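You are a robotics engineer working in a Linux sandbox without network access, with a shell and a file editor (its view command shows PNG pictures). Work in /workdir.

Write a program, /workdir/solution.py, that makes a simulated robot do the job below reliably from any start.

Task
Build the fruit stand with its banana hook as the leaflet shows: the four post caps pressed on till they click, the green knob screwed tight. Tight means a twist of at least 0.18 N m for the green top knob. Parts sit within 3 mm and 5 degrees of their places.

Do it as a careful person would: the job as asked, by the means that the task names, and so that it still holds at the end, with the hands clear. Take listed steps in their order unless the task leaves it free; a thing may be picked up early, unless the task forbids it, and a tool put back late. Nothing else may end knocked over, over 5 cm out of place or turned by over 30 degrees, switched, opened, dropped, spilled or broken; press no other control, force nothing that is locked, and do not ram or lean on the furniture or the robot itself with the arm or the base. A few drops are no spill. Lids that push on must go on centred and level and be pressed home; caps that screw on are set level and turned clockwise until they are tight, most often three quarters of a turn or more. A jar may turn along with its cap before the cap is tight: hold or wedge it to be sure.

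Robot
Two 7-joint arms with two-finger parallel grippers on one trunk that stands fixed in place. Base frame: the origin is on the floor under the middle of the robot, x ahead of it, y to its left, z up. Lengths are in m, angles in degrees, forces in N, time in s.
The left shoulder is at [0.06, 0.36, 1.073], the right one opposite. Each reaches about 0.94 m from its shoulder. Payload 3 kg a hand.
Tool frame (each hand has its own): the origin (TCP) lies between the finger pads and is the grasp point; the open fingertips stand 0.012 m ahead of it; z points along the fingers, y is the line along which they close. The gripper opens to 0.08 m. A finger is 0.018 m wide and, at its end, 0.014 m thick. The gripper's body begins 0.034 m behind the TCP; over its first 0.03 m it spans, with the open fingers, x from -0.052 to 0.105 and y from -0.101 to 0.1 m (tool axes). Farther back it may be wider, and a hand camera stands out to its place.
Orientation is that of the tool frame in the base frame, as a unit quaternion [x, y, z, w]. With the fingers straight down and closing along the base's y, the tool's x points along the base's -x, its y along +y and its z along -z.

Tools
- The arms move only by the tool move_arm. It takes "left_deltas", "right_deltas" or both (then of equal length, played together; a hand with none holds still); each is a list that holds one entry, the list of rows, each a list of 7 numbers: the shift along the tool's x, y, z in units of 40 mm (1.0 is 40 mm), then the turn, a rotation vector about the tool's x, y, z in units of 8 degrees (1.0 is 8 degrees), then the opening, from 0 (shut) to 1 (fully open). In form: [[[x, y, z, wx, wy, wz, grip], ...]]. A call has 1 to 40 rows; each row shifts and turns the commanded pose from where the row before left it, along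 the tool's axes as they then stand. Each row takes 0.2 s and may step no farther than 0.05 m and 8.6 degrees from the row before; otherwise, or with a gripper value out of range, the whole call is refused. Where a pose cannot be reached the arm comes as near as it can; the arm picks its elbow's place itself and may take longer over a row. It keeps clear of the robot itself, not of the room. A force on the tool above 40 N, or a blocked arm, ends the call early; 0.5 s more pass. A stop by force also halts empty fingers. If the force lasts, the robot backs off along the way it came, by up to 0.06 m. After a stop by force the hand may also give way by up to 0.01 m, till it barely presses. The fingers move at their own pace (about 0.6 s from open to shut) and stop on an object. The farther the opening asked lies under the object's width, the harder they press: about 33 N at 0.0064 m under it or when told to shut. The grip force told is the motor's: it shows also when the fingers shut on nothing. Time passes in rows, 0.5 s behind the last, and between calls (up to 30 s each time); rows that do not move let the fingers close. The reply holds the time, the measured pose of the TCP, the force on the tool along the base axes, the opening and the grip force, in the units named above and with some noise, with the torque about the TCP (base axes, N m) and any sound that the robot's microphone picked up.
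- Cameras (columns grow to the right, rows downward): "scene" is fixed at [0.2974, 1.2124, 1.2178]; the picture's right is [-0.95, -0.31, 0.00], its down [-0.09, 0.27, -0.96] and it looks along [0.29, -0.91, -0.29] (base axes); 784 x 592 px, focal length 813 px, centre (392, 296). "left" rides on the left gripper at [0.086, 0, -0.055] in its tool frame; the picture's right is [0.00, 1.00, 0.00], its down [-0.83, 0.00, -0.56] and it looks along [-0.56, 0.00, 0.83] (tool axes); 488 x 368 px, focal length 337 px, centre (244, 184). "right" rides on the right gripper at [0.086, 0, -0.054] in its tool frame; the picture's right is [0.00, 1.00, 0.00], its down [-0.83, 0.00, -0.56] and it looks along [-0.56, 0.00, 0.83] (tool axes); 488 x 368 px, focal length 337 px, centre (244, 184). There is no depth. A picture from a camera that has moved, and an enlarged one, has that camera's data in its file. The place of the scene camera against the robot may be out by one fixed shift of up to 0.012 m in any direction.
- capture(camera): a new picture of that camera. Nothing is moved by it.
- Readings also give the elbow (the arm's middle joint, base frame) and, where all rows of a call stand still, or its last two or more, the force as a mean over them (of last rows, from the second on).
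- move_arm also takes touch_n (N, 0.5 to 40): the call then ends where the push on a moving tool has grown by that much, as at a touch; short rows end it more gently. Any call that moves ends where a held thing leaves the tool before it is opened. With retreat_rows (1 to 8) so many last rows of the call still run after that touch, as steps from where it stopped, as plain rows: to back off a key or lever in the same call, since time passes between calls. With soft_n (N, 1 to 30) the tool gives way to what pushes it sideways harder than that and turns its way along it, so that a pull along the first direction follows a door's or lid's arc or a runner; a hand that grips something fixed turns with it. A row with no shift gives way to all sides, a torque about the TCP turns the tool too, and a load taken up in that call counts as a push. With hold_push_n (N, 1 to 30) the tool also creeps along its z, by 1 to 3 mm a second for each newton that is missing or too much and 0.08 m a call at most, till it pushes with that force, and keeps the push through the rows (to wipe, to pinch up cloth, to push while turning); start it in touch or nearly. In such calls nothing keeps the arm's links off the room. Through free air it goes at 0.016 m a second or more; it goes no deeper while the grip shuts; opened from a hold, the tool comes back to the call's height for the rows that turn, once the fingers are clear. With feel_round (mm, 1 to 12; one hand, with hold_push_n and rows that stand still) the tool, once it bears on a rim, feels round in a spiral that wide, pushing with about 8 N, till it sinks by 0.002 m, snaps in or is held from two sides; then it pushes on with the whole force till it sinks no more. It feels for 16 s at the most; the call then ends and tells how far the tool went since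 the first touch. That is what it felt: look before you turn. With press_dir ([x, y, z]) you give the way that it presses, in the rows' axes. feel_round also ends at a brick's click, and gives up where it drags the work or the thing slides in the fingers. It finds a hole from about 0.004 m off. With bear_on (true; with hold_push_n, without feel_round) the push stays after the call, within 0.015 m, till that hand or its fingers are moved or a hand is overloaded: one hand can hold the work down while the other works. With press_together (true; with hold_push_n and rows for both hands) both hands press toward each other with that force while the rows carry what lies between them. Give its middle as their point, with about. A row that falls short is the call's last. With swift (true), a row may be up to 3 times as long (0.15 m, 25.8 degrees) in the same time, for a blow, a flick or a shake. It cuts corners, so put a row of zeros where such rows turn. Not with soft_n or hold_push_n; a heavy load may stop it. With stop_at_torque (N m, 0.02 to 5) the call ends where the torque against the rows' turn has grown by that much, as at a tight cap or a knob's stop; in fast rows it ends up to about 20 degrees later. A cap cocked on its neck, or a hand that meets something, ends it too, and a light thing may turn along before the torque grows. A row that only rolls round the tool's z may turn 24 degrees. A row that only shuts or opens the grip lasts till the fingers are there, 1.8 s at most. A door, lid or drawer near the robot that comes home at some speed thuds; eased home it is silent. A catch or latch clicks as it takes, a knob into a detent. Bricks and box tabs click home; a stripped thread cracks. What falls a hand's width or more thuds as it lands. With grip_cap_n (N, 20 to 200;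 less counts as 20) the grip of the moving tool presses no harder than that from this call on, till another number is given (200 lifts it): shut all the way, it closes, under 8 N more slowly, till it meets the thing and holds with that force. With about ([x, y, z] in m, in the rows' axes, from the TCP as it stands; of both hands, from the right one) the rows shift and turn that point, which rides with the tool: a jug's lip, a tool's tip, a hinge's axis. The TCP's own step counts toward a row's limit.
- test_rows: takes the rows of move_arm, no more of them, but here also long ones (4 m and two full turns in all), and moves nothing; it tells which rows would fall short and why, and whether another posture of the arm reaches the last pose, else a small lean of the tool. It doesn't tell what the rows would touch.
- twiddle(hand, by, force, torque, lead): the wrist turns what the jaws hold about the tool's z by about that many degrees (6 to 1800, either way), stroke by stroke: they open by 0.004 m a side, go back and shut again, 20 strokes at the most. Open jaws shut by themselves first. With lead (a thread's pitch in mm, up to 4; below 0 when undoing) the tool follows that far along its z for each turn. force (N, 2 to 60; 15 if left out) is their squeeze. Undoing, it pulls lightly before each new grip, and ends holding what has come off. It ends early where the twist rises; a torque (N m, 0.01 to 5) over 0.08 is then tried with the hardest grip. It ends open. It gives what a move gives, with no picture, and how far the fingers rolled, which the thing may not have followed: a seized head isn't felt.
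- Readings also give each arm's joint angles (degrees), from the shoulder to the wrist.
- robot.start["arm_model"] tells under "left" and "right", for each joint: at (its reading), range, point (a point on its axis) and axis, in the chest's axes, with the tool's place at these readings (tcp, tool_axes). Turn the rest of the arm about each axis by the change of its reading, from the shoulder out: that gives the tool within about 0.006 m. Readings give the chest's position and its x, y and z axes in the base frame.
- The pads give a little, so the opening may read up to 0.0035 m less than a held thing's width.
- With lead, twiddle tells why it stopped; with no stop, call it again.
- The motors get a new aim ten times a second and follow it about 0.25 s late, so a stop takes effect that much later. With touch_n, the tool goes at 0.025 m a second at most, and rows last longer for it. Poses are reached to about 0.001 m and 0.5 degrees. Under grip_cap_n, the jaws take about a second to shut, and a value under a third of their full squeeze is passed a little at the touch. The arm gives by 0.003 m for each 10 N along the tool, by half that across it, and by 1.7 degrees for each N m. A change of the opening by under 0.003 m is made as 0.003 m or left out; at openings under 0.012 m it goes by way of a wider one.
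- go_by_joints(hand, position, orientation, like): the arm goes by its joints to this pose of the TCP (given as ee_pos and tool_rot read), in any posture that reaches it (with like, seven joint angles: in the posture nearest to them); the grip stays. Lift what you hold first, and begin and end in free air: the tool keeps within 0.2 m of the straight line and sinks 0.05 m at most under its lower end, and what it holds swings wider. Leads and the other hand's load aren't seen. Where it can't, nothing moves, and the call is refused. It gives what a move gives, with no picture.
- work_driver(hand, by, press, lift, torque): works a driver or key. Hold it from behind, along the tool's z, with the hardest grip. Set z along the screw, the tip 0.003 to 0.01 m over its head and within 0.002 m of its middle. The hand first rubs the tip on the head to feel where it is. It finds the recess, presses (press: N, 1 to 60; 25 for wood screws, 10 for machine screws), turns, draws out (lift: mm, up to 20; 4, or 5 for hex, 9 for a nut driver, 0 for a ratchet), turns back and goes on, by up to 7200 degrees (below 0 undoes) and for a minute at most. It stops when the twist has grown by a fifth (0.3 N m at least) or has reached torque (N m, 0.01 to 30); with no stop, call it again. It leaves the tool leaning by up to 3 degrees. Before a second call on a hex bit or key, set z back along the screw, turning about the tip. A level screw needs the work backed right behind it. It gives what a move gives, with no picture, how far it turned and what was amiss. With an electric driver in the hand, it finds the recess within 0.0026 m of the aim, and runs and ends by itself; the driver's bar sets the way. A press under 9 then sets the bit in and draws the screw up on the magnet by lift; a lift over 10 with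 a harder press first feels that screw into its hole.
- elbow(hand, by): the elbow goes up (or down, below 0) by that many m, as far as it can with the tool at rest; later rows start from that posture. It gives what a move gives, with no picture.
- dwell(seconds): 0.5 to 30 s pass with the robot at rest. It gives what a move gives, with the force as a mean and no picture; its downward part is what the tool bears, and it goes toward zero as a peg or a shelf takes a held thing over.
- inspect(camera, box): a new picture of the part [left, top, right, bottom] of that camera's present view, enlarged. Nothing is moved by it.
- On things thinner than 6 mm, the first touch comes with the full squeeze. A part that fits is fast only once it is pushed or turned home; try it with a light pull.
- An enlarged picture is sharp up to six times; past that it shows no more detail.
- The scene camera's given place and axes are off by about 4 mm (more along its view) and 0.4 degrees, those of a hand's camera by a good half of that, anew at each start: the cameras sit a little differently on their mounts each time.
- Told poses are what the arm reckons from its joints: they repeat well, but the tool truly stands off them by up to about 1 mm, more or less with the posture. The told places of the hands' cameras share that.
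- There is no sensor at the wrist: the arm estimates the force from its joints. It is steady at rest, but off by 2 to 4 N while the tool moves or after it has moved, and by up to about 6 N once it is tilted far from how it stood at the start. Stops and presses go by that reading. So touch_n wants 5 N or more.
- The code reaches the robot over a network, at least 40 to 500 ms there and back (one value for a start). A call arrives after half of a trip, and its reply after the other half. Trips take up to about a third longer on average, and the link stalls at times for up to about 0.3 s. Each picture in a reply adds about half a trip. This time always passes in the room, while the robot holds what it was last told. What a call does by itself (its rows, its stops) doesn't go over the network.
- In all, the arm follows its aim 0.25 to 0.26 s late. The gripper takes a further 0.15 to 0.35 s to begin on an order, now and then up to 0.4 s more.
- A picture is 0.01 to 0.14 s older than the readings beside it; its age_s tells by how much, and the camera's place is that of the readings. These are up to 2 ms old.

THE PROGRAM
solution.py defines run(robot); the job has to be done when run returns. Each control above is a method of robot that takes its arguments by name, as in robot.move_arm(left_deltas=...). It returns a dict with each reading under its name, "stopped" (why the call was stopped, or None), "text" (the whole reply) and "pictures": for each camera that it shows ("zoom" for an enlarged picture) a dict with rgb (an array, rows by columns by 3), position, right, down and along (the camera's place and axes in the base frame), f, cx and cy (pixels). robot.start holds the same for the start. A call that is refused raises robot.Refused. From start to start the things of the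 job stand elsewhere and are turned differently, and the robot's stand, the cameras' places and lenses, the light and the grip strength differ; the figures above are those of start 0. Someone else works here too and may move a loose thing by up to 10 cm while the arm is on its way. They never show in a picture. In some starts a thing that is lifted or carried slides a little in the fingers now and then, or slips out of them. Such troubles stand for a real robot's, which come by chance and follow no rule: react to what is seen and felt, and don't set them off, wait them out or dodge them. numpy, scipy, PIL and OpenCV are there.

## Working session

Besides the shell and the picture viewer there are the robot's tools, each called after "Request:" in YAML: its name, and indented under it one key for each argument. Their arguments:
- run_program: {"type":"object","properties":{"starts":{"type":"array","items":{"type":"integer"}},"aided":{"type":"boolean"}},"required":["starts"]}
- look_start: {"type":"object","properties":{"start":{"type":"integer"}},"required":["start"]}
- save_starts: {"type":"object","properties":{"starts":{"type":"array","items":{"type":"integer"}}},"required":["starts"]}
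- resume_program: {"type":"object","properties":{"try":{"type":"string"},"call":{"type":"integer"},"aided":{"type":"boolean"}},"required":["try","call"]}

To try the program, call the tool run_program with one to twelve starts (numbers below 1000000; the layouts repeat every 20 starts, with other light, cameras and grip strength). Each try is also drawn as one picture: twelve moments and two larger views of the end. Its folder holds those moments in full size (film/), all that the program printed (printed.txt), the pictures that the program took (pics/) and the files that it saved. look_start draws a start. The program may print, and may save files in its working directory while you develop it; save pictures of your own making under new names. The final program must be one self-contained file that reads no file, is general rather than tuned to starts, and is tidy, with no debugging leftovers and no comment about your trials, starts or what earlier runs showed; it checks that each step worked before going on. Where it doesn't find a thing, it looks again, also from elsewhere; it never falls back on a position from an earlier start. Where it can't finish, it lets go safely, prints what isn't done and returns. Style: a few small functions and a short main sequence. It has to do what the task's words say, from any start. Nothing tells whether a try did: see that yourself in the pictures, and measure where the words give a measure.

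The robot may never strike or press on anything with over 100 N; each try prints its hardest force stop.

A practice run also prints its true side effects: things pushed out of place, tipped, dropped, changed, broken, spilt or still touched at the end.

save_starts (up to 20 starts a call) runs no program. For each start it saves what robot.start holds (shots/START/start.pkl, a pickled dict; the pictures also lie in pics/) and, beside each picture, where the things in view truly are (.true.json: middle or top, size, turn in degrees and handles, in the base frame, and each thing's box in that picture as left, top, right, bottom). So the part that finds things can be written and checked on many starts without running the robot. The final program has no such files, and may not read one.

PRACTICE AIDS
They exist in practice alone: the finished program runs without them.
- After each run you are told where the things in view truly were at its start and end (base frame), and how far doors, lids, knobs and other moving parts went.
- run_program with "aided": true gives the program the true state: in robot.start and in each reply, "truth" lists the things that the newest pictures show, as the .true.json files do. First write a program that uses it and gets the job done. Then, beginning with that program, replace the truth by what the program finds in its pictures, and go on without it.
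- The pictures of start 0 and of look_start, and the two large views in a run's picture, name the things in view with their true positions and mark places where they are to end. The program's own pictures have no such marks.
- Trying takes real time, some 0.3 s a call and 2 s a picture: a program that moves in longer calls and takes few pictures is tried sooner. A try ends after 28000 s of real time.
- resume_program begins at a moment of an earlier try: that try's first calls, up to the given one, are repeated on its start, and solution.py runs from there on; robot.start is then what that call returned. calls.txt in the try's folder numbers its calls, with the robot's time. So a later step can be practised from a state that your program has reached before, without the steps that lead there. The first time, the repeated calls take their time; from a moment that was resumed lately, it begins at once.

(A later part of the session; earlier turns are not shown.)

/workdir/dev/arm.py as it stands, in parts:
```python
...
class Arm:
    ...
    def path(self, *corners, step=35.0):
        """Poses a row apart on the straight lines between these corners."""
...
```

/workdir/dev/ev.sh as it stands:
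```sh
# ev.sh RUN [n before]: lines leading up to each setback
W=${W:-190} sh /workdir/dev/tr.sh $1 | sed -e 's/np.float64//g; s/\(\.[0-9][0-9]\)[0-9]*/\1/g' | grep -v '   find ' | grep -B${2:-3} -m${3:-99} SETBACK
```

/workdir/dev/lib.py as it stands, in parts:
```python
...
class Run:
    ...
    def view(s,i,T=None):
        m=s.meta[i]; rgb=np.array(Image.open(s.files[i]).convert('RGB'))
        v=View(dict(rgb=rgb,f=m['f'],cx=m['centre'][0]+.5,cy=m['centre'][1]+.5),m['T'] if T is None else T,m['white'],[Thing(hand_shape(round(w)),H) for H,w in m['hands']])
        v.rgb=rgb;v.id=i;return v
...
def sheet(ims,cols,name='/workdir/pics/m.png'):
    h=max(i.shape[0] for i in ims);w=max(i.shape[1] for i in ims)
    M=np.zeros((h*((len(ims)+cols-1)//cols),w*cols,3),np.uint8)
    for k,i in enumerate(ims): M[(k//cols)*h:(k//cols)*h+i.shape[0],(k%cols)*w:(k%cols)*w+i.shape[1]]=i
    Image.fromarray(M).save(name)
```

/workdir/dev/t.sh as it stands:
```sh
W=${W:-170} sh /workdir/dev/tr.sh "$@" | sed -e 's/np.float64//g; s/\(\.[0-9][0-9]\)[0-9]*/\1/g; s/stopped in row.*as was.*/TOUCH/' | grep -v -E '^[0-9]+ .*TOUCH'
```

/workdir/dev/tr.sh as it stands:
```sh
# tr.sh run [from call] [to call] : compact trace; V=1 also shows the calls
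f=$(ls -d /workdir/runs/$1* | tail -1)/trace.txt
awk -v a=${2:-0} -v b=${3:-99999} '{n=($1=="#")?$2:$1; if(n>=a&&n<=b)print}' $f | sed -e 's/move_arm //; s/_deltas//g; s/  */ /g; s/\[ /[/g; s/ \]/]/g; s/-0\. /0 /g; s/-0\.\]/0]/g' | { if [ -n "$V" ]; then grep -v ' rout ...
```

Request:
run_program:
  starts: [115,116,112,121,122,123,124,125,126,127,128,129]

```text
start 115: the program ran to its end; ended at 1164 s after 608 calls; force stops 0; side effects: none; picture: runs/023_start115/film.png
truly, at the start (base frame, m): bamboo base with posts middle [0.746, 0.024, 0.788], turned -89.0 degrees; long dark board middle [0.867, 0.325, 0.765], turned -90.0 degrees; floor slat middle [0.713, 0.325, 0.755], turned -90.0 degrees; long dark board middle [0.829, 0.325, 0.765], turned -90.0 degrees; floor slat middle [0.669, 0.325, 0.755], turned -90.0 degrees; long dark board middle [0.791, 0.325, 0.765], turned -90.0 degrees; floor slat middle [0.625, 0.325, 0.755], turned -90.0 degrees; long dark board middle [0.753, 0.325, 0.765], turned -90.0 degrees; floor slat middle [0.581, 0.325, 0.755], turned -90.0 degrees; end board with hand slot middle [0.863, -0.235, 0.782], turned -87.0 degrees; notched bearer middle [0.699, -0.174, 0.758], turned -87.0 degrees; end board with hand slot middle [0.823, -0.237, 0.782], turned -87.0 degrees; notched bearer middle [0.702, -0.219, 0.758], turned -87.0 degrees; mast middle [0.851, -0.386, 0.873], turned -87.0 degrees; banana hook arm middle [0.702, -0.274, 0.76], turned -87.0 degrees; green top knob middle [0.62, -0.378, 0.761], turned -87.0 degrees
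truly, at the end (base frame, m): bamboo base with posts middle [0.743, 0.024, 0.788], turned -89.0 degrees; long dark board middle [0.635, 0.02, 0.811], turned -89.0 degrees; floor slat middle [0.666, 0.022, 0.775], turned -89.0 degrees; long dark board middle [0.806, 0.024, 0.811], turned -89.0 degrees; floor slat middle [0.702, 0.023, 0.775], turned -89.0 degrees; long dark board middle [0.635, 0.021, 0.777], turned -89.0 degrees; floor slat middle [0.738, 0.024, 0.775], turned -89.0 degrees; long dark board middle [0.805, 0.025, 0.777], turned -89.0 degrees; floor slat middle [0.774, 0.025, 0.775], turned -89.0 degrees; end board with hand slot middle [0.723, -0.089, 0.794], turned -179.0 degrees; notched bearer middle [0.721, -0.037, 0.764], turned -88.0 degrees; end board with hand slot middle [0.718, 0.135, 0.794], turned -179.0 degrees; notched bearer middle [0.718, 0.083, 0.764], turned -89.0 degrees; mast middle [0.843, 0.026, 0.886], turned 1.0 degrees; banana hook arm middle [0.778, 0.025, 0.99], turned -89.0 degrees; green top knob middle [0.839, 0.026, 1.014], turned -172.0 degrees

start 116: the program ran to its end; ended at 1032 s after 613 calls; force stops 0; side effects: none; picture: runs/023_start116/film.png
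truly, at the start (base frame, m): bamboo base with posts middle [0.71, 0.033, 0.788], turned -89.0 degrees; long dark board middle [0.868, 0.323, 0.765], turned -91.0 degrees; floor slat middle [0.714, 0.325, 0.755], turned -91.0 degrees; long dark board middle [0.83, 0.323, 0.765], turned -91.0 degrees; floor slat middle [0.67, 0.325, 0.755], turned -91.0 degrees; long dark board middle [0.792, 0.324, 0.765], turned -91.0 degrees; floor slat middle [0.626, 0.326, 0.755], turned -91.0 degrees; long dark board middle [0.754, 0.324, 0.765], turned -91.0 degrees; floor slat middle [0.582, 0.326, 0.755], turned -91.0 degrees; end board with hand slot middle [0.865, -0.235, 0.782], turned -90.0 degrees; notched bearer middle [0.705, -0.165, 0.758], turned -90.0 degrees; end board with hand slot middle [0.825, -0.235, 0.782], turned -90.0 degrees; notched bearer middle [0.705, -0.21, 0.758], turned -90.0 degrees; mast middle [0.845, -0.385, 0.873], turned -90.0 degrees; banana hook arm middle [0.703, -0.265, 0.76], turned -90.0 degrees; green top knob middle [0.615, -0.365, 0.761], turned -90.0 degrees
truly, at the end (base frame, m): bamboo base with posts middle [0.709, 0.033, 0.788], turned -90.0 degrees; long dark board middle [0.601, 0.032, 0.811], turned -90.0 degrees; floor slat middle [0.632, 0.031, 0.775], turned -90.0 degrees; long dark board middle [0.771, 0.033, 0.811], turned -90.0 degrees; floor slat middle [0.667, 0.032, 0.775], turned -89.0 degrees; long dark board middle [0.601, 0.031, 0.777], turned -89.0 degrees; floor slat middle [0.704, 0.033, 0.775], turned -89.0 degrees; long dark board middle [0.771, 0.033, 0.777], turned -89.0 degrees; floor slat middle [0.739, 0.033, 0.775], turned -89.0 degrees; end board with hand slot middle [0.688, -0.079, 0.794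], turned -179.0 degrees; notched bearer middle [0.686, -0.028, 0.764], turned -89.0 degrees; end board with hand slot middle [0.685, 0.145, 0.794], turned -179.0 degrees; notched bearer middle [0.685, 0.093, 0.764], turned -89.0 degrees; mast middle [0.809, 0.034, 0.886], turned 0.0 degrees; banana hook arm middle [0.744, 0.034, 0.99], turned -90.0 degrees; green top knob middle [0.805, 0.034, 1.014], turned -175.0 degrees

start 112: the program ran to its end; ended at 1339 s after 637 calls; force stops 0; side effects: none; picture: runs/023_start112/film.png
truly, at the start (base frame, m): bamboo base with posts middle [0.735, 0.02, 0.788], turned -90.0 degrees; long dark board middle [0.862, 0.312, 0.765], turned -92.0 degrees; floor slat middle [0.708, 0.316, 0.755], turned -92.0 degrees; long dark board middle [0.824, 0.313, 0.765], turned -92.0 degrees; floor slat middle [0.664, 0.317, 0.755], turned -92.0 degrees; long dark board middle [0.786, 0.314, 0.765], turned -92.0 degrees; floor slat middle [0.62, 0.319, 0.755], turned -92.0 degrees; long dark board middle [0.748, 0.315, 0.765], turned -92.0 degrees; floor slat middle [0.576, 0.32, 0.755], turned -92.0 degrees; end board with hand slot middle [0.876, -0.235, 0.782], turned -87.0 degrees; notched bearer middle [0.713, -0.173, 0.758], turned -87.0 degrees; end board with hand slot middle [0.836, -0.237, 0.782], turned -87.0 degrees; notched bearer middle [0.715, -0.218, 0.758], turned -87.0 degrees; mast middle [0.863, -0.386, 0.873], turned -87.0 degrees; banana hook arm middle [0.715, -0.273, 0.76], turned -87.0 degrees; green top knob middle [0.632, -0.377, 0.761], turned -87.0 degrees
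truly, at the end (base frame, m): bamboo base with posts middle [0.735, 0.018, 0.788], turned -90.0 degrees; long dark board middle [0.626, 0.019, 0.811], turned -90.0 degrees; floor slat middle [0.658, 0.018, 0.775], turned -91.0 degrees; long dark board middle [0.796, 0.017, 0.811], turned -90.0 degrees; floor slat middle [0.694, 0.019, 0.775], turned -91.0 degrees; long dark board middle [0.627, 0.018, 0.777], turned -90.0 degrees; floor slat middle [0.73, 0.018, 0.775], turned -91.0 degrees; long dark board middle [0.797, 0.017, 0.777], turned -90.0 degrees; floor slat middle [0.765, 0.017, 0.775], turned -91.0 degrees; end board with hand slot middle [0.711, -0.094, 0.794], turned 180.0 degrees; notched bearer middle [0.711, -0.041, 0.764], turned -90.0 degrees; end board with hand slot middle [0.713, 0.13, 0.794], turned 180.0 degrees; notched bearer middle [0.712, 0.079, 0.764], turned -90.0 degrees; mast middle [0.834, 0.018, 0.886], turned 0.0 degrees; banana hook arm middle [0.769, 0.019, 0.99], turned -91.0 degrees; green top knob middle [0.831, 0.018, 1.014], turned -176.0 degrees
the cap is not where it was: trying again

start 121: the program ran to its end; ended at 1170 s after 687 calls; force stops 0; side effects: none; picture: runs/023_start121/film.png
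truly, at the start (base frame, m): bamboo base with posts middle [0.718, 0.021, 0.788], turned -90.0 degrees; long dark board middle [0.864, 0.308, 0.765], turned -92.0 degrees; floor slat middle [0.71, 0.313, 0.755], turned -92.0 degrees; long dark board middle [0.826, 0.309, 0.765], turned -92.0 degrees; floor slat middle [0.666, 0.315, 0.755], turned -92.0 degrees; long dark board middle [0.788, 0.31, 0.765], turned -92.0 degrees; floor slat middle [0.622, 0.316, 0.755], turned -92.0 degrees; long dark board middle [0.75, 0.312, 0.765], turned -92.0 degrees; floor slat middle [0.578, 0.318, 0.755], turned -92.0 degrees; end board with hand slot middle [0.863, -0.23, 0.782], turned -88.0 degrees; notched bearer middle [0.701, -0.165, 0.758], turned -88.0 degrees; end board with hand slot middle [0.823, -0.232, 0.782], turned -88.0 degrees; notched bearer middle [0.702, -0.21, 0.758], turned -88.0 degrees; mast middle [0.847, -0.381, 0.873], turned -88.0 degrees; banana hook arm middle [0.701, -0.265, 0.76], turned -88.0 degrees; green top knob middle [0.616, -0.367, 0.761], turned -88.0 degrees
truly, at the end (base frame, m): bamboo base with posts middle [0.717, 0.02, 0.788], turned -90.0 degrees; long dark board middle [0.609, 0.019, 0.811], turned -90.0 degrees; floor slat middle [0.641, 0.02, 0.775], turned -90.0 degrees; long dark board middle [0.779, 0.018, 0.811], turned -90.0 degrees; floor slat middle [0.677, 0.02, 0.775], turned -90.0 degrees; long dark board middle [0.61, 0.018, 0.777], turned -90.0 degrees; floor slat middle [0.713, 0.02, 0.775], turned -90.0 degrees; long dark board middle [0.779, 0.02, 0.777], turned -90.0 degrees; floor slat middle [0.749, 0.019, 0.775], turned -90.0 degrees; end board with hand slot middle [0.695, -0.092, 0.794], turned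 180.0 degrees; notched bearer middle [0.695, -0.041, 0.764], turned -90.0 degrees; end board with hand slot middle [0.695, 0.132, 0.794], turned -180.0 degrees; notched bearer middle [0.695, 0.08, 0.764], turned -90.0 degrees; mast middle [0.817, 0.02, 0.886], turned 0.0 degrees; banana hook arm middle [0.752, 0.02, 0.99], turned -90.0 degrees; green top knob middle [0.813, 0.02, 1.014], turned -173.0 degrees
the mast does not sit right: trying again

start 122: the program ran to its end; ended at 1507 s after 757 calls; force stops 0; side effects: none; picture: runs/023_start122/film.png
truly, at the start (base frame, m): bamboo base with posts middle [0.767, 0.017, 0.788], turned -88.0 degrees; long dark board middle [0.867, 0.325, 0.765], turned -90.0 degrees; floor slat middle [0.713, 0.325, 0.755], turned -90.0 degrees; long dark board middle [0.829, 0.325, 0.765], turned -90.0 degrees; floor slat middle [0.669, 0.325, 0.755], turned -90.0 degrees; long dark board middle [0.791, 0.325, 0.765], turned -90.0 degrees; floor slat middle [0.625, 0.325, 0.755], turned -90.0 degrees; long dark board middle [0.753, 0.325, 0.765], turned -90.0 degrees; floor slat middle [0.581, 0.325, 0.755], turned -90.0 degrees; end board with hand slot middle [0.865, -0.235, 0.782], turned -90.0 degrees; notched bearer middle [0.705, -0.165, 0.758], turned -90.0 degrees; end board with hand slot middle [0.825, -0.235, 0.782], turned -90.0 degrees; notched bearer middle [0.705, -0.21, 0.758], turned -90.0 degrees; mast middle [0.845, -0.385, 0.873], turned -90.0 degrees; banana hook arm middle [0.703, -0.265, 0.76], turned -90.0 degrees; green top knob middle [0.615, -0.365, 0.761], turned -90.0 degrees
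truly, at the end (base frame, m): bamboo base with posts middle [0.766, 0.017, 0.788], turned -89.0 degrees; long dark board middle [0.658, 0.013, 0.811], turned -89.0 degrees; floor slat middle [0.76, 0.016, 0.775], turned -88.0 degrees; long dark board middle [0.828, 0.018, 0.811], turned -88.0 degrees; floor slat middle [0.796, 0.017, 0.775], turned -89.0 degrees; long dark board middle [0.658, 0.013, 0.777], turned -88.0 degrees; floor slat middle [0.627, 0.325, 0.755], turned -90.0 degrees; long dark board middle [0.828, 0.017, 0.777], turned -88.0 degrees; floor slat middle [0.601, 0.374, 0.755], turned -90.0 degrees; end board with hand slot middle [0.746, -0.096, 0.794], turned -179.0 degrees; notched bearer middle [0.744, -0.044, 0.764], turned -88.0 degrees; end board with hand slot middle [0.739, 0.128, 0.794], turned -178.0 degrees; notched bearer middle [0.741, 0.076, 0.764], turned -89.0 degrees; mast middle [0.865, 0.019, 0.886], turned 1.0 degrees; banana hook arm middle [0.801, 0.019, 0.99], turned -89.0 degrees; green top knob middle [0.862, 0.019, 1.014], turned -172.0 degrees
the slat is not where it was: trying again
no slat is to be had: trying again
no slat is to be had: trying again
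no slat is to be had: trying again
SKIPPED slat no slat is to be had
no slat is to be had: trying again
no slat is to be had: trying again
no slat is to be had: trying again
SKIPPED slat no slat is to be had
the right arm stopped on its way: stopped in row 5 (right hand): the held thing left the t: trying again

start 123: the program ran to its end; ended at 1082 s after 648 calls; force stops 0; side effects: none; picture: runs/023_start123/film.png
truly, at the start (base frame, m): bamboo base with posts middle [0.75, 0.01, 0.788], turned -93.0 degrees; long dark board middle [0.867, 0.325, 0.765], turned -90.0 degrees; floor slat middle [0.713, 0.325, 0.755], turned -90.0 degrees; long dark board middle [0.829, 0.325, 0.765], turned -90.0 degrees; floor slat middle [0.669, 0.325, 0.755], turned -90.0 degrees; long dark board middle [0.791, 0.325, 0.765], turned -90.0 degrees; floor slat middle [0.625, 0.325, 0.755], turned -90.0 degrees; long dark board middle [0.753, 0.325, 0.765], turned -90.0 degrees; floor slat middle [0.581, 0.325, 0.755], turned -90.0 degrees; end board with hand slot middle [0.865, -0.235, 0.782], turned -90.0 degrees; notched bearer middle [0.705, -0.165, 0.758], turned -90.0 degrees; end board with hand slot middle [0.825, -0.235, 0.782], turned -90.0 degrees; notched bearer middle [0.705, -0.21, 0.758], turned -90.0 degrees; mast middle [0.845, -0.385, 0.873], turned -90.0 degrees; banana hook arm middle [0.703, -0.265, 0.76], turned -90.0 degrees; green top knob middle [0.615, -0.365, 0.761], turned -90.0 degrees
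truly, at the end (base frame, m): bamboo base with posts middle [0.75, 0.011, 0.788], turned -93.0 degrees; long dark board middle [0.643, 0.016, 0.811], turned -93.0 degrees; floor slat middle [0.674, 0.014, 0.775], turned -92.0 degrees; long dark board middle [0.813, 0.008, 0.811], turned -93.0 degrees; floor slat middle [0.709, 0.013, 0.775], turned -93.0 degrees; long dark board middle [0.643, 0.015, 0.777], turned -93.0 degrees; floor slat middle [0.746, 0.011, 0.775], turned -93.0 degrees; long dark board middle [0.812, 0.007, 0.777], turned -93.0 degrees; floor slat middle [0.781, 0.009, 0.775], turned -93.0 degrees; end board with hand slot middle [0.723, -0.099, 0.794], turned 177.0 degrees; notched bearer middle [0.724, -0.048, 0.764], turned -93.0 degrees; end board with hand slot middle [0.733, 0.124, 0.794], turned 177.0 degrees; notched bearer middle [0.73, 0.072, 0.764], turned -93.0 degrees; mast middle [0.85, 0.006, 0.886], turned -3.0 degrees; banana hook arm middle [0.785, 0.01, 0.99], turned -94.0 degrees; green top knob middle [0.846, 0.006, 1.014], turned -176.0 degrees
the end board is not where it was: trying again

start 124: the program ran to its end; ended at 1069 s after 615 calls; force stops 0; side effects: none; picture: runs/023_start124/film.png
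truly, at the start (base frame, m): bamboo base with posts middle [0.716, 0.017, 0.788], turned -90.0 degrees; long dark board middle [0.865, 0.313, 0.765], turned -89.0 degrees; floor slat middle [0.711, 0.31, 0.755], turned -89.0 degrees; long dark board middle [0.827, 0.312, 0.765], turned -89.0 degrees; floor slat middle [0.667, 0.31, 0.755], turned -89.0 degrees; long dark board middle [0.789, 0.312, 0.765], turned -89.0 degrees; floor slat middle [0.623, 0.309, 0.755], turned -89.0 degrees; long dark board middle [0.751, 0.311, 0.765], turned -89.0 degrees; floor slat middle [0.579, 0.308, 0.755], turned -89.0 degrees; end board with hand slot middle [0.864, -0.235, 0.782], turned -86.0 degrees; notched bearer middle [0.7, -0.176, 0.758], turned -86.0 degrees; end board with hand slot middle [0.824, -0.238, 0.782], turned -86.0 degrees; notched bearer middle [0.703, -0.221, 0.758], turned -86.0 degrees; mast middle [0.854, -0.386, 0.873], turned -86.0 degrees; banana hook arm middle [0.704, -0.276, 0.76], turned -86.0 degrees; green top knob middle [0.623, -0.382, 0.761], turned -86.0 degrees
truly, at the end (base frame, m): bamboo base with posts middle [0.715, 0.016, 0.788], turned -90.0 degrees; long dark board middle [0.608, 0.016, 0.811], turned -90.0 degrees; floor slat middle [0.639, 0.016, 0.775], turned -91.0 degrees; long dark board middle [0.777, 0.015, 0.811], turned -91.0 degrees; floor slat middle [0.674, 0.015, 0.775], turned -90.0 degrees; long dark board middle [0.607, 0.015, 0.777], turned -90.0 degrees; floor slat middle [0.71, 0.015, 0.775], turned -90.0 degrees; long dark board middle [0.777, 0.014, 0.777], turned -90.0 degrees; floor slat middle [0.746, 0.015, 0.775], turned -91.0 degrees; end board with hand slot middle [0.692, -0.096, 0.794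], turned 179.0 degrees; notched bearer middle [0.692, -0.044, 0.764], turned -90.0 degrees; end board with hand slot middle [0.693, 0.128, 0.794], turned 179.0 degrees; notched bearer middle [0.693, 0.076, 0.764], turned -90.0 degrees; mast middle [0.815, 0.015, 0.886], turned 0.0 degrees; banana hook arm middle [0.75, 0.017, 0.99], turned -91.0 degrees; green top knob middle [0.811, 0.015, 1.014], turned -172.0 degrees

start 125: the program ran to its end; ended at 1275 s after 712 calls; force stops 0; side effects: none; picture: runs/023_start125/film.png
truly, at the start (base frame, m): bamboo base with posts middle [0.745, 0.034, 0.788], turned -90.0 degrees; long dark board middle [0.867, 0.325, 0.765], turned -90.0 degrees; floor slat middle [0.713, 0.325, 0.755], turned -90.0 degrees; long dark board middle [0.829, 0.325, 0.765], turned -90.0 degrees; floor slat middle [0.669, 0.325, 0.755], turned -90.0 degrees; long dark board middle [0.791, 0.325, 0.765], turned -90.0 degrees; floor slat middle [0.625, 0.325, 0.755], turned -90.0 degrees; long dark board middle [0.753, 0.325, 0.765], turned -90.0 degrees; floor slat middle [0.581, 0.325, 0.755], turned -90.0 degrees; end board with hand slot middle [0.861, -0.231, 0.782], turned -89.0 degrees; notched bearer middle [0.699, -0.164, 0.758], turned -89.0 degrees; end board with hand slot middle [0.821, -0.231, 0.782], turned -89.0 degrees; notched bearer middle [0.7, -0.209, 0.758], turned -89.0 degrees; mast middle [0.844, -0.381, 0.873], turned -89.0 degrees; banana hook arm middle [0.699, -0.264, 0.76], turned -89.0 degrees; green top knob middle [0.613, -0.366, 0.761], turned -89.0 degrees
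truly, at the end (base frame, m): bamboo base with posts middle [0.743, 0.033, 0.788], turned -90.0 degrees; long dark board middle [0.636, 0.031, 0.811], turned -90.0 degrees; floor slat middle [0.667, 0.032, 0.775], turned -90.0 degrees; long dark board middle [0.805, 0.032, 0.811], turned -90.0 degrees; floor slat middle [0.739, 0.032, 0.775], turned -90.0 degrees; long dark board middle [0.635, 0.032, 0.777], turned -90.0 degrees; floor slat middle [0.703, 0.033, 0.775], turned -90.0 degrees; long dark board middle [0.805, 0.032, 0.777], turned -90.0 degrees; floor slat middle [0.775, 0.032, 0.775], turned -90.0 degrees; end board with hand slot middle [0.721, -0.079, 0.794], turned -180.0 degrees; notched bearer middle [0.721, -0.028, 0.764], turned -90.0 degrees; end board with hand slot middle [0.72, 0.145, 0.794], turned -180.0 degrees; notched bearer middle [0.72, 0.093, 0.764], turned -90.0 degrees; mast middle [0.843, 0.033, 0.886], turned 0.0 degrees; banana hook arm middle [0.778, 0.034, 0.99], turned -91.0 degrees; green top knob middle [0.839, 0.033, 1.014], turned -174.0 degrees
the left arm stopped on its way: stopped in row 6 (left hand): the held thing left the too: trying again
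the cap is not where it was: trying again
the right arm stopped on its way: stopped in row 6 (right hand): the held thing left the t: trying again

start 126: the program ran to its end; ended at 1510 s after 721 calls; force stops 0; side effects: none; picture: runs/023_start126/film.png
truly, at the start (base frame, m): bamboo base with posts middle [0.723, 0.008, 0.788], turned -91.0 degrees; long dark board middle [0.864, 0.315, 0.765], turned -88.0 degrees; floor slat middle [0.711, 0.31, 0.755], turned -88.0 degrees; long dark board middle [0.826, 0.313, 0.765], turned -88.0 degrees; floor slat middle [0.667, 0.309, 0.755], turned -88.0 degrees; long dark board middle [0.788, 0.312, 0.765], turned -88.0 degrees; floor slat middle [0.623, 0.308, 0.755], turned -88.0 degrees; long dark board middle [0.75, 0.311, 0.765], turned -88.0 degrees; floor slat middle [0.579, 0.307, 0.755], turned -88.0 degrees; end board with hand slot middle [0.877, -0.238, 0.782], turned -87.0 degrees; notched bearer middle [0.714, -0.176, 0.758], turned -87.0 degrees; end board with hand slot middle [0.837, -0.24, 0.782], turned -87.0 degrees; notched bearer middle [0.716, -0.221, 0.758], turned -87.0 degrees; mast middle [0.865, -0.388, 0.873], turned -87.0 degrees; banana hook arm middle [0.717, -0.276, 0.76], turned -87.0 degrees; green top knob middle [0.634, -0.38, 0.761], turned -87.0 degrees
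truly, at the end (base frame, m): bamboo base with posts middle [0.723, 0.008, 0.788], turned -91.0 degrees; long dark board middle [0.616, 0.009, 0.811], turned -91.0 degrees; floor slat middle [0.718, 0.008, 0.775], turned -91.0 degrees; long dark board middle [0.785, 0.007, 0.811], turned -91.0 degrees; floor slat middle [0.754, 0.007, 0.775], turned -91.0 degrees; long dark board middle [0.615, 0.009, 0.777], turned -91.0 degrees; floor slat middle [0.683, 0.009, 0.775], turned -91.0 degrees; long dark board middle [0.786, 0.007, 0.777], turned -91.0 degrees; floor slat middle [0.647, 0.009, 0.775], turned -91.0 degrees; end board with hand slot middle [0.698, -0.104, 0.794], turned 179.0 degrees; notched bearer middle [0.699, -0.052, 0.764], turned -91.0 degrees; end board with hand slot middle [0.703, 0.121, 0.794], turned 179.0 degrees; notched bearer middle [0.702, 0.068, 0.764], turned -91.0 degrees; mast middle [0.823, 0.007, 0.886], turned -1.0 degrees; banana hook arm middle [0.758, 0.009, 0.99], turned -92.0 degrees; green top knob middle [0.819, 0.007, 1.014], turned -175.0 degrees
the left arm stopped on its way: stopped in row 6 (left hand): the held thing left the too: trying again
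the fingers met something over the slat: trying again
the right arm stopped on its way: stopped in row 13 (right hand): the held thing left the : trying again

start 127: the program ran to its end; ended at 1347 s after 687 calls; force stops 0; side effects: none; picture: runs/023_start127/film.png
truly, at the start (base frame, m): bamboo base with posts middle [0.735, 0.02, 0.788], turned -90.0 degrees; long dark board middle [0.867, 0.309, 0.765], turned -92.0 degrees; floor slat middle [0.713, 0.315, 0.755], turned -92.0 degrees; long dark board middle [0.829, 0.311, 0.765], turned -92.0 degrees; floor slat middle [0.669, 0.317, 0.755], turned -92.0 degrees; long dark board middle [0.791, 0.312, 0.765], turned -92.0 degrees; floor slat middle [0.625, 0.319, 0.755], turned -92.0 degrees; long dark board middle [0.753, 0.314, 0.765], turned -92.0 degrees; floor slat middle [0.581, 0.321, 0.755], turned -92.0 degrees; end board with hand slot middle [0.86, -0.231, 0.782], turned -91.0 degrees; notched bearer middle [0.701, -0.16, 0.758], turned -91.0 degrees; end board with hand slot middle [0.82, -0.231, 0.782], turned -91.0 degrees; notched bearer middle [0.7, -0.205, 0.758], turned -91.0 degrees; mast middle [0.838, -0.381, 0.873], turned -91.0 degrees; banana hook arm middle [0.698, -0.26, 0.76], turned -91.0 degrees; green top knob middle [0.609, -0.358, 0.761], turned -91.0 degrees
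truly, at the end (base frame, m): bamboo base with posts middle [0.734, 0.018, 0.788], turned -90.0 degrees; long dark board middle [0.626, 0.018, 0.811], turned -90.0 degrees; floor slat middle [0.657, 0.019, 0.775], turned -91.0 degrees; long dark board middle [0.796, 0.018, 0.811], turned -90.0 degrees; floor slat middle [0.693, 0.019, 0.775], turned -91.0 degrees; long dark board middle [0.626, 0.019, 0.777], turned -90.0 degrees; floor slat middle [0.729, 0.018, 0.775], turned -90.0 degrees; long dark board middle [0.795, 0.018, 0.777], turned -90.0 degrees; floor slat middle [0.765, 0.018, 0.775], turned -91.0 degrees; end board with hand slot middle [0.711, -0.094, 0.794], turned 180.0 degrees; notched bearer middle [0.71, -0.042, 0.764], turned -90.0 degrees; end board with hand slot middle [0.711, 0.131, 0.794], turned 180.0 degrees; notched bearer middle [0.712, 0.079, 0.764], turned -90.0 degrees; mast middle [0.834, 0.018, 0.886], turned -90.0 degrees; banana hook arm middle [0.768, 0.019, 0.99], turned -91.0 degrees; green top knob middle [0.83, 0.018, 1.014], turned -173.0 degrees
the hook arm is not in the right hand: trying again
the knob is not in the right hand: trying again

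start 128: the program ran to its end; ended at 1144 s after 675 calls; force stops 0; side effects: none; picture: runs/023_start128/film.png
truly, at the start (base frame, m): bamboo base with posts middle [0.749, 0.034, 0.788], turned -90.0 degrees; long dark board middle [0.867, 0.325, 0.765], turned -90.0 degrees; floor slat middle [0.713, 0.325, 0.755], turned -90.0 degrees; long dark board middle [0.829, 0.325, 0.765], turned -90.0 degrees; floor slat middle [0.669, 0.325, 0.755], turned -90.0 degrees; long dark board middle [0.791, 0.325, 0.765], turned -90.0 degrees; floor slat middle [0.625, 0.325, 0.755], turned -90.0 degrees; long dark board middle [0.753, 0.325, 0.765], turned -90.0 degrees; floor slat middle [0.581, 0.325, 0.755], turned -90.0 degrees; end board with hand slot middle [0.87, -0.233, 0.782], turned -92.0 degrees; notched bearer middle [0.712, -0.158, 0.758], turned -92.0 degrees; end board with hand slot middle [0.83, -0.232, 0.782], turned -92.0 degrees; notched bearer middle [0.711, -0.203, 0.758], turned -92.0 degrees; mast middle [0.845, -0.382, 0.873], turned -92.0 degrees; banana hook arm middle [0.707, -0.258, 0.76], turned -92.0 degrees; green top knob middle [0.616, -0.355, 0.761], turned -92.0 degrees
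truly, at the end (base frame, m): bamboo base with posts middle [0.747, 0.034, 0.788], turned -90.0 degrees; long dark board middle [0.639, 0.036, 0.811], turned -90.0 degrees; floor slat middle [0.671, 0.034, 0.775], turned -91.0 degrees; long dark board middle [0.809, 0.033, 0.811], turned -90.0 degrees; floor slat middle [0.707, 0.034, 0.775], turned -90.0 degrees; long dark board middle [0.639, 0.034, 0.777], turned -90.0 degrees; floor slat middle [0.743, 0.034, 0.775], turned -90.0 degrees; long dark board middle [0.809, 0.033, 0.777], turned -90.0 degrees; floor slat middle [0.779, 0.033, 0.775], turned -91.0 degrees; end board with hand slot middle [0.724, -0.078, 0.794], turned 180.0 degrees; notched bearer middle [0.724, -0.026, 0.764], turned -90.0 degrees; end board with hand slot middle [0.726, 0.147, 0.794], turned 180.0 degrees; notched bearer middle [0.725, 0.094, 0.764], turned -90.0 degrees; mast middle [0.847, 0.034, 0.886], turned 0.0 degrees; banana hook arm middle [0.782, 0.034, 0.99], turned -91.0 degrees; green top knob middle [0.843, 0.034, 1.014], turned -179.0 degrees
the end board is not where it was: trying again
the hook arm is not in the right hand: trying again

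start 129: the program ran to its end; ended at 1528 s after 814 calls; force stops 0; side effects: none; picture: runs/023_start129/film.png
truly, at the start (base frame, m): bamboo base with posts middle [0.787, 0.013, 0.788], turned -89.0 degrees; long dark board middle [0.867, 0.325, 0.765], turned -90.0 degrees; floor slat middle [0.713, 0.325, 0.755], turned -90.0 degrees; long dark board middle [0.829, 0.325, 0.765], turned -90.0 degrees; floor slat middle [0.669, 0.325, 0.755], turned -90.0 degrees; long dark board middle [0.791, 0.325, 0.765], turned -90.0 degrees; floor slat middle [0.625, 0.325, 0.755], turned -90.0 degrees; long dark board middle [0.753, 0.325, 0.765], turned -90.0 degrees; floor slat middle [0.581, 0.325, 0.755], turned -90.0 degrees; end board with hand slot middle [0.865, -0.235, 0.782], turned -90.0 degrees; notched bearer middle [0.705, -0.165, 0.758], turned -90.0 degrees; end board with hand slot middle [0.825, -0.235, 0.782], turned -90.0 degrees; notched bearer middle [0.705, -0.21, 0.758], turned -90.0 degrees; mast middle [0.845, -0.385, 0.873], turned -90.0 degrees; banana hook arm middle [0.703, -0.265, 0.76], turned -90.0 degrees; green top knob middle [0.615, -0.365, 0.761], turned -90.0 degrees
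truly, at the end (base frame, m): bamboo base with posts middle [0.786, 0.015, 0.788], turned -88.0 degrees; long dark board middle [0.679, 0.01, 0.811], turned -88.0 degrees; floor slat middle [0.71, 0.012, 0.775], turned -89.0 degrees; long dark board middle [0.848, 0.016, 0.811], turned -88.0 degrees; floor slat middle [0.746, 0.013, 0.775], turned -89.0 degrees; long dark board middle [0.679, 0.01, 0.777], turned -88.0 degrees; floor slat middle [0.781, 0.014, 0.775], turned -88.0 degrees; long dark board middle [0.849, 0.016, 0.777], turned -88.0 degrees; floor slat middle [0.817, 0.015, 0.775], turned -88.0 degrees; end board with hand slot middle [0.835, -0.237, 0.776], turned -90.0 degrees; notched bearer middle [0.765, -0.046, 0.764], turned -89.0 degrees; end board with hand slot middle [0.76, 0.126, 0.794], turned -178.0 degrees; notched bearer middle [0.762, 0.074, 0.764], turned -89.0 degrees; mast middle [0.886, 0.018, 0.886], turned 2.0 degrees; banana hook arm middle [0.821, 0.016, 0.99], turned -89.0 degrees; green top knob middle [0.882, 0.018, 1.014], turned -173.0 degrees
the end board is not in the right hand: trying again
no end board is to be had: trying again
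no end board is to be had: trying again
SKIPPED end board no end board is to be had
the long board does not sit right: trying again
```

```bash
cd /workdir; for s in 122 129; do echo "== $s"; sh dev/ev.sh 023_start$s 4 2; done; sh dev/t.sh 023_start122 | grep find | head -20
```

```text
== 122
# 120 === STEP 6 slat wall 160
# 120 plan slat left [581.2 324.56 748.] hold [34. 0. 14.5] [0. 0 180.] cant [0. 0. 0.] heads -90.0 -90.0 cost 14.6
# 125 look_over slat [-2.04 0.04 0.] [0 0 -0.04] 0.97
# 127 look_over slat [2.49 0.12 0.] [0. 0. 0.22] 0.38
# 127 SETBACK the slat is not where it was
--
# 200 set_in slat above 0.22 None
# 205 measure slat part [-0.43 0.15 -0.21] [0 -0.13 0.04] base [0.05 0. 0.] [-0.09] share 0.92 cam [0.78 -0.12 0.57]
# 205 placed slat [-0.8 -0.26 0.01] [-0.16 -0.06 0.07]
# 205 === STEP 8 slat wall 241
# 205 SETBACK no slat is to be had
== 129
# 255 plan end board right [864.69 -236.67 748.] hold [-15. 0. 61.] [0. -8. 0.] cant [3. 0. 0.] heads 90.0 0.0 cost 26.3
# 260 look_over end board [-0.83 0.14 0.] [0. 0. -0.27] 0.95
# 262 look_over end board [-1.65 0.56 0.] [0 0. -0.14] 0.68
266 right {'right': 7} [0.86, -0.25, 0.85] F [0.0, -0.7, 0.8] w 0.0 E [0.38, -0.33, 1.12] J [3.5, 66.4, 5.4, 46.4, 3.1, 63.4, -85.3] stopped in row 7 (right hand): the held thing 
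# 266 SETBACK the end board is not in the right hand
--
# 314 find end board [618.67 129.25 740.] -0.1 0.53 -6.0
# 314 find end board [617.35 28.08 740.] 90.1 0.39 -6.0
# 314 find end board [536.43 38.79 740.] 80.4 0.32 -6.0
# 314 survey [621.36 1.53 740.] missing ['end board']
# 314 SETBACK no end board is to be had
# 24 find mast [841.95 -383.65 748.] 177.8 0.7 30.0
# 24 find bearer [705.4 -165.43 748.] -0.1 0.79 30.0
# 24 find slat [581.07 325.23 748.] 89.9 0.8 30.0
# 24 find slat [625.28 325.46 748.] 89.8 0.7 26.1
# 24 find slat [669.37 324.44 748.] 89.9 0.65 25.9
# 24 find end board [528.57 -363.16 740.] 89.8 0.3 30.0
# 24 find end board [528.72 359.88 740.] 91.6 0.19 30.0
# 151 find base [622.35 -0.02 740.] 0.1 0.77 30.0
# 151 find mast [843.31 -383.71 748.] 178.2 0.58 30.0
# 151 find slat [577.97 324.86 748.] 89.9 0.29 30.0
# 151 find slat [624.88 325.14 748.] 89.9 0.7 30.0
# 151 find slat [668.9 323.85 748.] 89.9 0.78 26.0
# 151 find slat [713.09 324.41 748.] 89.9 0.73 26.1
# 151 find slat [713.16 324.63 748.] 89.9 0.78 -7.0
# 151 find slat [668.93 323.85 748.] 89.9 0.78 -7.0
# 227 find base [622.63 -0.15 740.] 0.1 0.73 30.0
# 227 find mast [844.53 -384.55 748.] 178.2 0.6 30.0
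# 227 find slat [625.14 325.5 748.] 89.9 0.67 30.0
# 227 find end board [864.97 -236.37 748.] 90.2 0.78 30.0
# 249 find base [622.28 0.1 740.] 0.1 0.73 30.0
```

```bash
cd /workdir; for s in 121 125 126 127 128; do echo "== $s"; W=150 sh dev/ev.sh 023_start$s 2 5; done; echo == 129;  W=150 sh dev/t.sh 023_start129 | grep -B8 "SETBACK the long"
```

```text
== 121
# 559 measure mast part [-0.1 2.31 0.13] [0.69 0. 0.69] base [-0.04 -0.15 0] [0.01] share 0.85 cam [0.75 0.2 -1.32]
# 559 placed mast [-0.83 2.78 1.12] [0.77 0.13 0.61]
# 559 SETBACK the mast does not sit right
== 125
# 160 look_over slat [-0.24 -0.02 0.] [0 0 0.01] 0.97
165 left {'left': 12} [0.63, 0.23, 0.83] F [0.2, 1.0, 1.9] w 0.0 E [0.27, 0.34, 1.31] J [0.5, 26.8, 11.7, 119.8, -9.5, 34.2, -70.9] stopped 
# 165 SETBACK the left arm stopped on its way: stopped in row 6 (left hand): the held thing left the tool; the commanded pose is now the measured one
--
# 490 look_over cap [-0.78 -0.03 0.] [0. 0. 0] 0.95
# 492 look_over cap [2.87 1.35 0] [0 0. 0.] 0.02
# 492 SETBACK the cap is not where it was
--
# 604 look_over hook arm [0.25 0.13 0.] [0 0 -0.04] 0.99
609 right {'right': 17} [0.72, -0.26, 0.97] F [1.6, 0.0, -0.4] w 0.0 E [0.27, -0.33, 1.31] J [3.8, 26.7, 5.2, 95.3, -2.7, 58.0, -171.2] sto
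# 609 SETBACK the right arm stopped on its way: stopped in row 6 (right hand): the held thing left the tool; the commanded pose is now the measured on
== 126
# 127 look_over slat [1.97 0.17 0.] [0 0 0.08] 0.97
132 left {'left': 13} [0.60, 0.26, 0.86] F [1.6, 2.6, -1.4] w 0.0 E [0.24, 0.33, 1.34] J [6.5, 19.2, 3.8, 126.9, -2.1, 33.9, -76.6] stopped
# 132 SETBACK the left arm stopped on its way: stopped in row 6 (left hand): the held thing left the tool; the commanded pose is now the measured one
--
# 219 look_over slat [1.2 0.19 0.] [0 0 0.01] 0.97
221 left {'left': 10, 'touch_n': 10} [0.62, 0.34, 0.77] F [2.9, 2.6, 0.5] w 0.02 E [0.29, 0.35, 1.29] J [0.3, 32.6, 1.4, 122.6, -1.7, 24
# 221 SETBACK the fingers met something over the slat
--
# 613 look_over hook arm [0.57 -0.32 0.] [0. 0 0.02] 0.99
618 right {'right': 17} [0.73, -0.16, 1.06] F [1.5, 1.8, 2.0] w 0.0 E [0.28, -0.32, 1.30] J [1.1, 29.4, 19.6, 79.8, -10.1, 72.6, -160.4] s
# 618 SETBACK the right arm stopped on its way: stopped in row 13 (right hand): the held thing left the tool; the commanded pose is now the measured o
== 127
# 543 look_over hook arm [-0.22 0.13 0] [0. 0 0.02] 0.99
547 right {'right': 7} [0.72, -0.25, 0.80] F [-0.9, -0.2, -1.3] w 0.0 E [0.32, -0.30, 1.25] J [11.9, 42.0, -3.7, 97.4, 4.0, 40.8, -173.2] st
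# 547 SETBACK the hook arm is not in the right hand
--
# 605 look_over knob [0.19 0.03 0] [0. 0 0.] 0.96
609 right {'right': 7} [0.60, -0.35, 0.80] F [-1.0, -0.6, -0.6] w 0.0 E [0.27, -0.33, 1.31] J [12.0, 27.1, -10.9, 126.7, 10.6, 27.1, -67.6]
# 609 SETBACK the knob is not in the right hand
== 128
# 228 plan end board right [528.66 -401.1 740.] hold [0. 0. 60.] [0. 0 0.] cant [0. 0. 0.] heads 90.0 0.0 cost 6.2
# 233 look_over end board [4.91 -5.7 0] [0 0. -0.96] 0.06
# 233 SETBACK the end board is not where it was
--
# 568 look_over hook arm [-0.07 -0.02 0.] [0. 0 -0.01] 0.99
572 right {'right': 7} [0.73, -0.25, 0.80] F [0.5, 0.2, 0.0] w 0.0 E [0.33, -0.30, 1.24] J [12.4, 43.3, -4.4, 95.1, 4.4, 41.6, -172.3] sto
# 572 SETBACK the hook arm is not in the right hand
== 129
# 487 entered long board ((1.59), (11.65)) None
# 491 measure long board part [0.03 0.01 0.41] [0 0.08 -0.01] base [-0.06 0.08 0] [0.05] share 0.88 cam [0.1 -0.03 -0.04]
# 491 lined [0.06 -0.53 38.68] [0. -0.18 0] aim 0.26
# 494 measure long board part [0.25 -0.05 -0.45] [0. -0.04 0.07] base [-0.18 -0.11 0] [-0.03] share 0.95 cam [0.21 -0.04 0.09]
# 494 entered long board ((1.29), (1.58)) None
# 495 set_in long board above -0.47 None
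# 500 measure long board part [-3.12 0.66 1.42] [0. -0.35 -0.15] base [-0.27 0.24 0] [0.05] share 0.89 cam [0.04 -0.14 -0.21]
# 500 placed long board [-4.17 -0.27 0.94] [0.01 -0.58 -0.1]
# 500 SETBACK the long board does not sit right
```

```bash
cd /workdir; for s in 122 125 126 127 128; do echo "== $s"; W=150 sh dev/t.sh 023_start$s | grep -E "plan hook|plan knob|SETBACK.*(left the|not in)" | cut -c1-120; done; V=1 W=330 sh dev/tr.sh 023_start126 616 619 | cut -c1-420; grep -h "^618 " runs/023_start126/trace.txt | cut -c200-700;  W=150 sh dev/t.sh 023_start126 120 260 | grep -E "plan|SETB"
```

```text
== 122
# 642 plan hook arm right [765.57 -265.39 748.] hold [35. 0. 15.] [0. 0 0.] cant [0. 0. 0.] heads 180.0 180.0 cost 11.4
# 654 SETBACK the right arm stopped on its way: stopped in row 5 (right hand): the held thing left the tool; the command
# 680 plan hook arm right [764.54 -265.26 748.] hold [35. 0. 15.] [0. 0 0.] cant [0. 0. 0.] heads 180.0 180.0 cost 11.4
# 707 plan knob right [615.25 -364.79 748.] hold [0. 0. 20.] [0. 0 0.] cant [0. 0. 0.] heads 60.0 0.0 cost 7.6
== 125
# 165 SETBACK the left arm stopped on its way: stopped in row 6 (left hand): the held thing left the tool; the commanded
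# 597 plan hook arm right [761.61 -262.81 748.] hold [35. 0. 15.] [0. 0 0.] cant [0. 0. 0.] heads 181.0 180.0 cost 11.5
# 609 SETBACK the right arm stopped on its way: stopped in row 6 (right hand): the held thing left the tool; the command
# 635 plan hook arm right [761.05 -262.03 748.] hold [35. 0. 15.] [0. 0 0.] cant [0. 0. 0.] heads 181.0 180.0 cost 11.4
# 662 plan knob right [613.08 -366.06 748.] hold [0. 0. 20.] [0. 0 0.] cant [0. 0. 0.] heads 60.0 1.0 cost 7.6
== 126
# 132 SETBACK the left arm stopped on its way: stopped in row 6 (left hand): the held thing left the tool; the commanded
# 606 plan hook arm right [779.12 -272.69 748.] hold [35. 0. 15.] [0. 0 0.] cant [0. 0. 0.] heads 183.0 180.0 cost 11.7
# 618 SETBACK the right arm stopped on its way: stopped in row 13 (right hand): the held thing left the tool; the comman
# 644 plan hook arm right [773.97 -205.51 748.] hold [35. 0. 16.] [0. -8. 0.] cant [0. 0. 0.] heads 179.0 180.0 cost 122
# 671 plan knob right [637.32 -379. 748.] hold [0. 0. 20.] [0. 0 0.] cant [0. 0. 0.] heads 60.0 1.0 cost 7.8
== 127
# 536 plan hook arm right [759.44 -260.26 748.] hold [35. 0. 15.] [0. 0 0.] cant [0. 0. 0.] heads 179.0 180.0 cost 11.4
# 547 SETBACK the hook arm is not in the right hand
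# 573 plan hook arm right [764.31 -260.87 748.] hold [35. 0. 15.] [0. 0 0.] cant [0. 0. 0.] heads 186.0 180.0 cost 11.6
# 600 plan knob right [608.44 -358.34 748.] hold [0. 0. 20.] [0. 0 0.] cant [0. 0. 0.] heads 60.0 0.0 cost 7.5
# 609 SETBACK the knob is not in the right hand
# 635 plan knob right [607.32 -356.94 748.] hold [0. 0. 20.] [0. 0 0.] cant [0. 0. 0.] heads 60.0 0.0 cost 7.5
== 128
# 561 plan hook arm right [769.15 -260.48 748.] hold [35. 0. 15.] [0. 0 0.] cant [0. 0. 0.] heads 178.0 180.0 cost 11.4
# 572 SETBACK the hook arm is not in the right hand
# 598 plan hook arm right [775.74 -261.48 748.] hold [35. 0. 15.] [0. 0 0.] cant [0. 0. 0.] heads 179.0 180.0 cost 11.5
# 625 plan knob right [615.59 -355.19 748.] hold [0. 0. 20.] [0. 0 0.] cant [0. 0. 0.] heads 60.0 1.0 cost 7.6
616 right {'right': 1} [0.7484, -0.2747, 0.7627] F [-0.6, -0.1, 1.4] w 0.0252 E [0.3571, -0.3611, 1.2079] J [-3.5, 51.2, 12.3, 89.5, -14.8, 40.9, -167.1] 
617 right {'right': 7} [0.7477, -0.2742, 0.8078] F [0.4, 0.8, -1.8] w 0.0252 E [0.3439, -0.3589, 1.2349] J [-3.4, 45.9, 12.3, 91.5, -12.8, 44.0, -168.1] 
618 right {'right': 17} [0.7329, -0.1683, 1.0652] F [1.5, 1.8, 2.0] w 0.0 E [0.2818, -0.3279, 1.3099] J [1.1, 29.4, 19.6, 79.8, -10.1, 72.6, -160.4] stopped in row 13 (right hand): the held thing left the tool; the commanded pose is now the measured one heard: thud stopped in row 13 (right hand): the held thing left the tool; th
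# 618 lag [20.12 167.84 -0.7] [-0.23 0 -1.52]
# 618 SETBACK the right arm stopped on its way: stopped in row 13 (right hand): the held thing left the tool; the commanded pose is now the measured one
619 right {'right': 1} [0.733, -0.1679, 1.0653] F [-0.2, 0.5, 0.9] w 0.0061 E [0.2818, -0.3279, 1.3099] J [1.0, 29.4, 19.6, 79.8, -10.0, 72.6, -160.5] 
e held thing left the tool; the commanded pose is now the measured one heard: thud stopped in row 13 (right hand): the held thing left the tool; the commanded pose is now the measured one
# 120 plan slat left [578.24 307.78 748.] hold [34. 0. 14.5] [0. 0 180.] cant [0. 0. 0.] heads -88.0 -90.0 cost 14.9
# 132 SETBACK the left arm stopped on its way: stopped in row 6 (left hand): the held thing left the tool; the commanded pose is now the measured one
# 158 plan slat left [666.4 309.42 748.] hold [34. 0. 14.5] [0. 0 180.] cant [0. 0. 0.] heads -88.0 -90.0 cost 16.0
# 185 plan slat left [710.55 310.36 748.] hold [34. 0. 14.5] [0. 0 180.] cant [0. 0. 0.] heads -88.0 -90.0 cost 37.5
# 212 plan slat left [622.52 308.84 748.] hold [34. 0. 14.5] [0. 0 180.] cant [0. 0. 0.] heads -88.0 -90.0 cost 87.4
# 221 SETBACK the fingers met something over the slat
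# 247 plan slat left [622.83 309.08 748.] hold [34. 0. 14.5] [0. 0 180.] cant [0. 0. 0.] heads -88.0 -90.0 cost 23.0
```

```bash
cd /workdir; python3 - <<'E'
import sys; sys.path.insert(0,'dev')
from lib import *
ims=[]
for pat,lo,hi in (('023_start122',127,151),('023_start129',266,290),('023_start128',0,25)):
    r=Run(pat)
    idx=[i for i,m in enumerate(r.meta) if lo<m['call']<=hi]
    print(pat,idx,[r.meta[i]['side'] for i in idx])
    sel=idx[:3] if '122' in pat else idx[3:6]
    ims+=[r.view(i).rgb for i in sel]
sheet(ims,3)
E
```

```text
023_start122 [40, 41, 42, 43, 44, 45] ['left', 'left', 'left', 'right', 'right', 'right']
023_start129 [90, 91, 92, 93, 94, 95] ['left', 'left', 'left', 'right', 'right', 'right']
023_start128 [0, 1, 2, 3, 4, 5] ['left', 'left', 'left', 'right', 'right', 'right']
```

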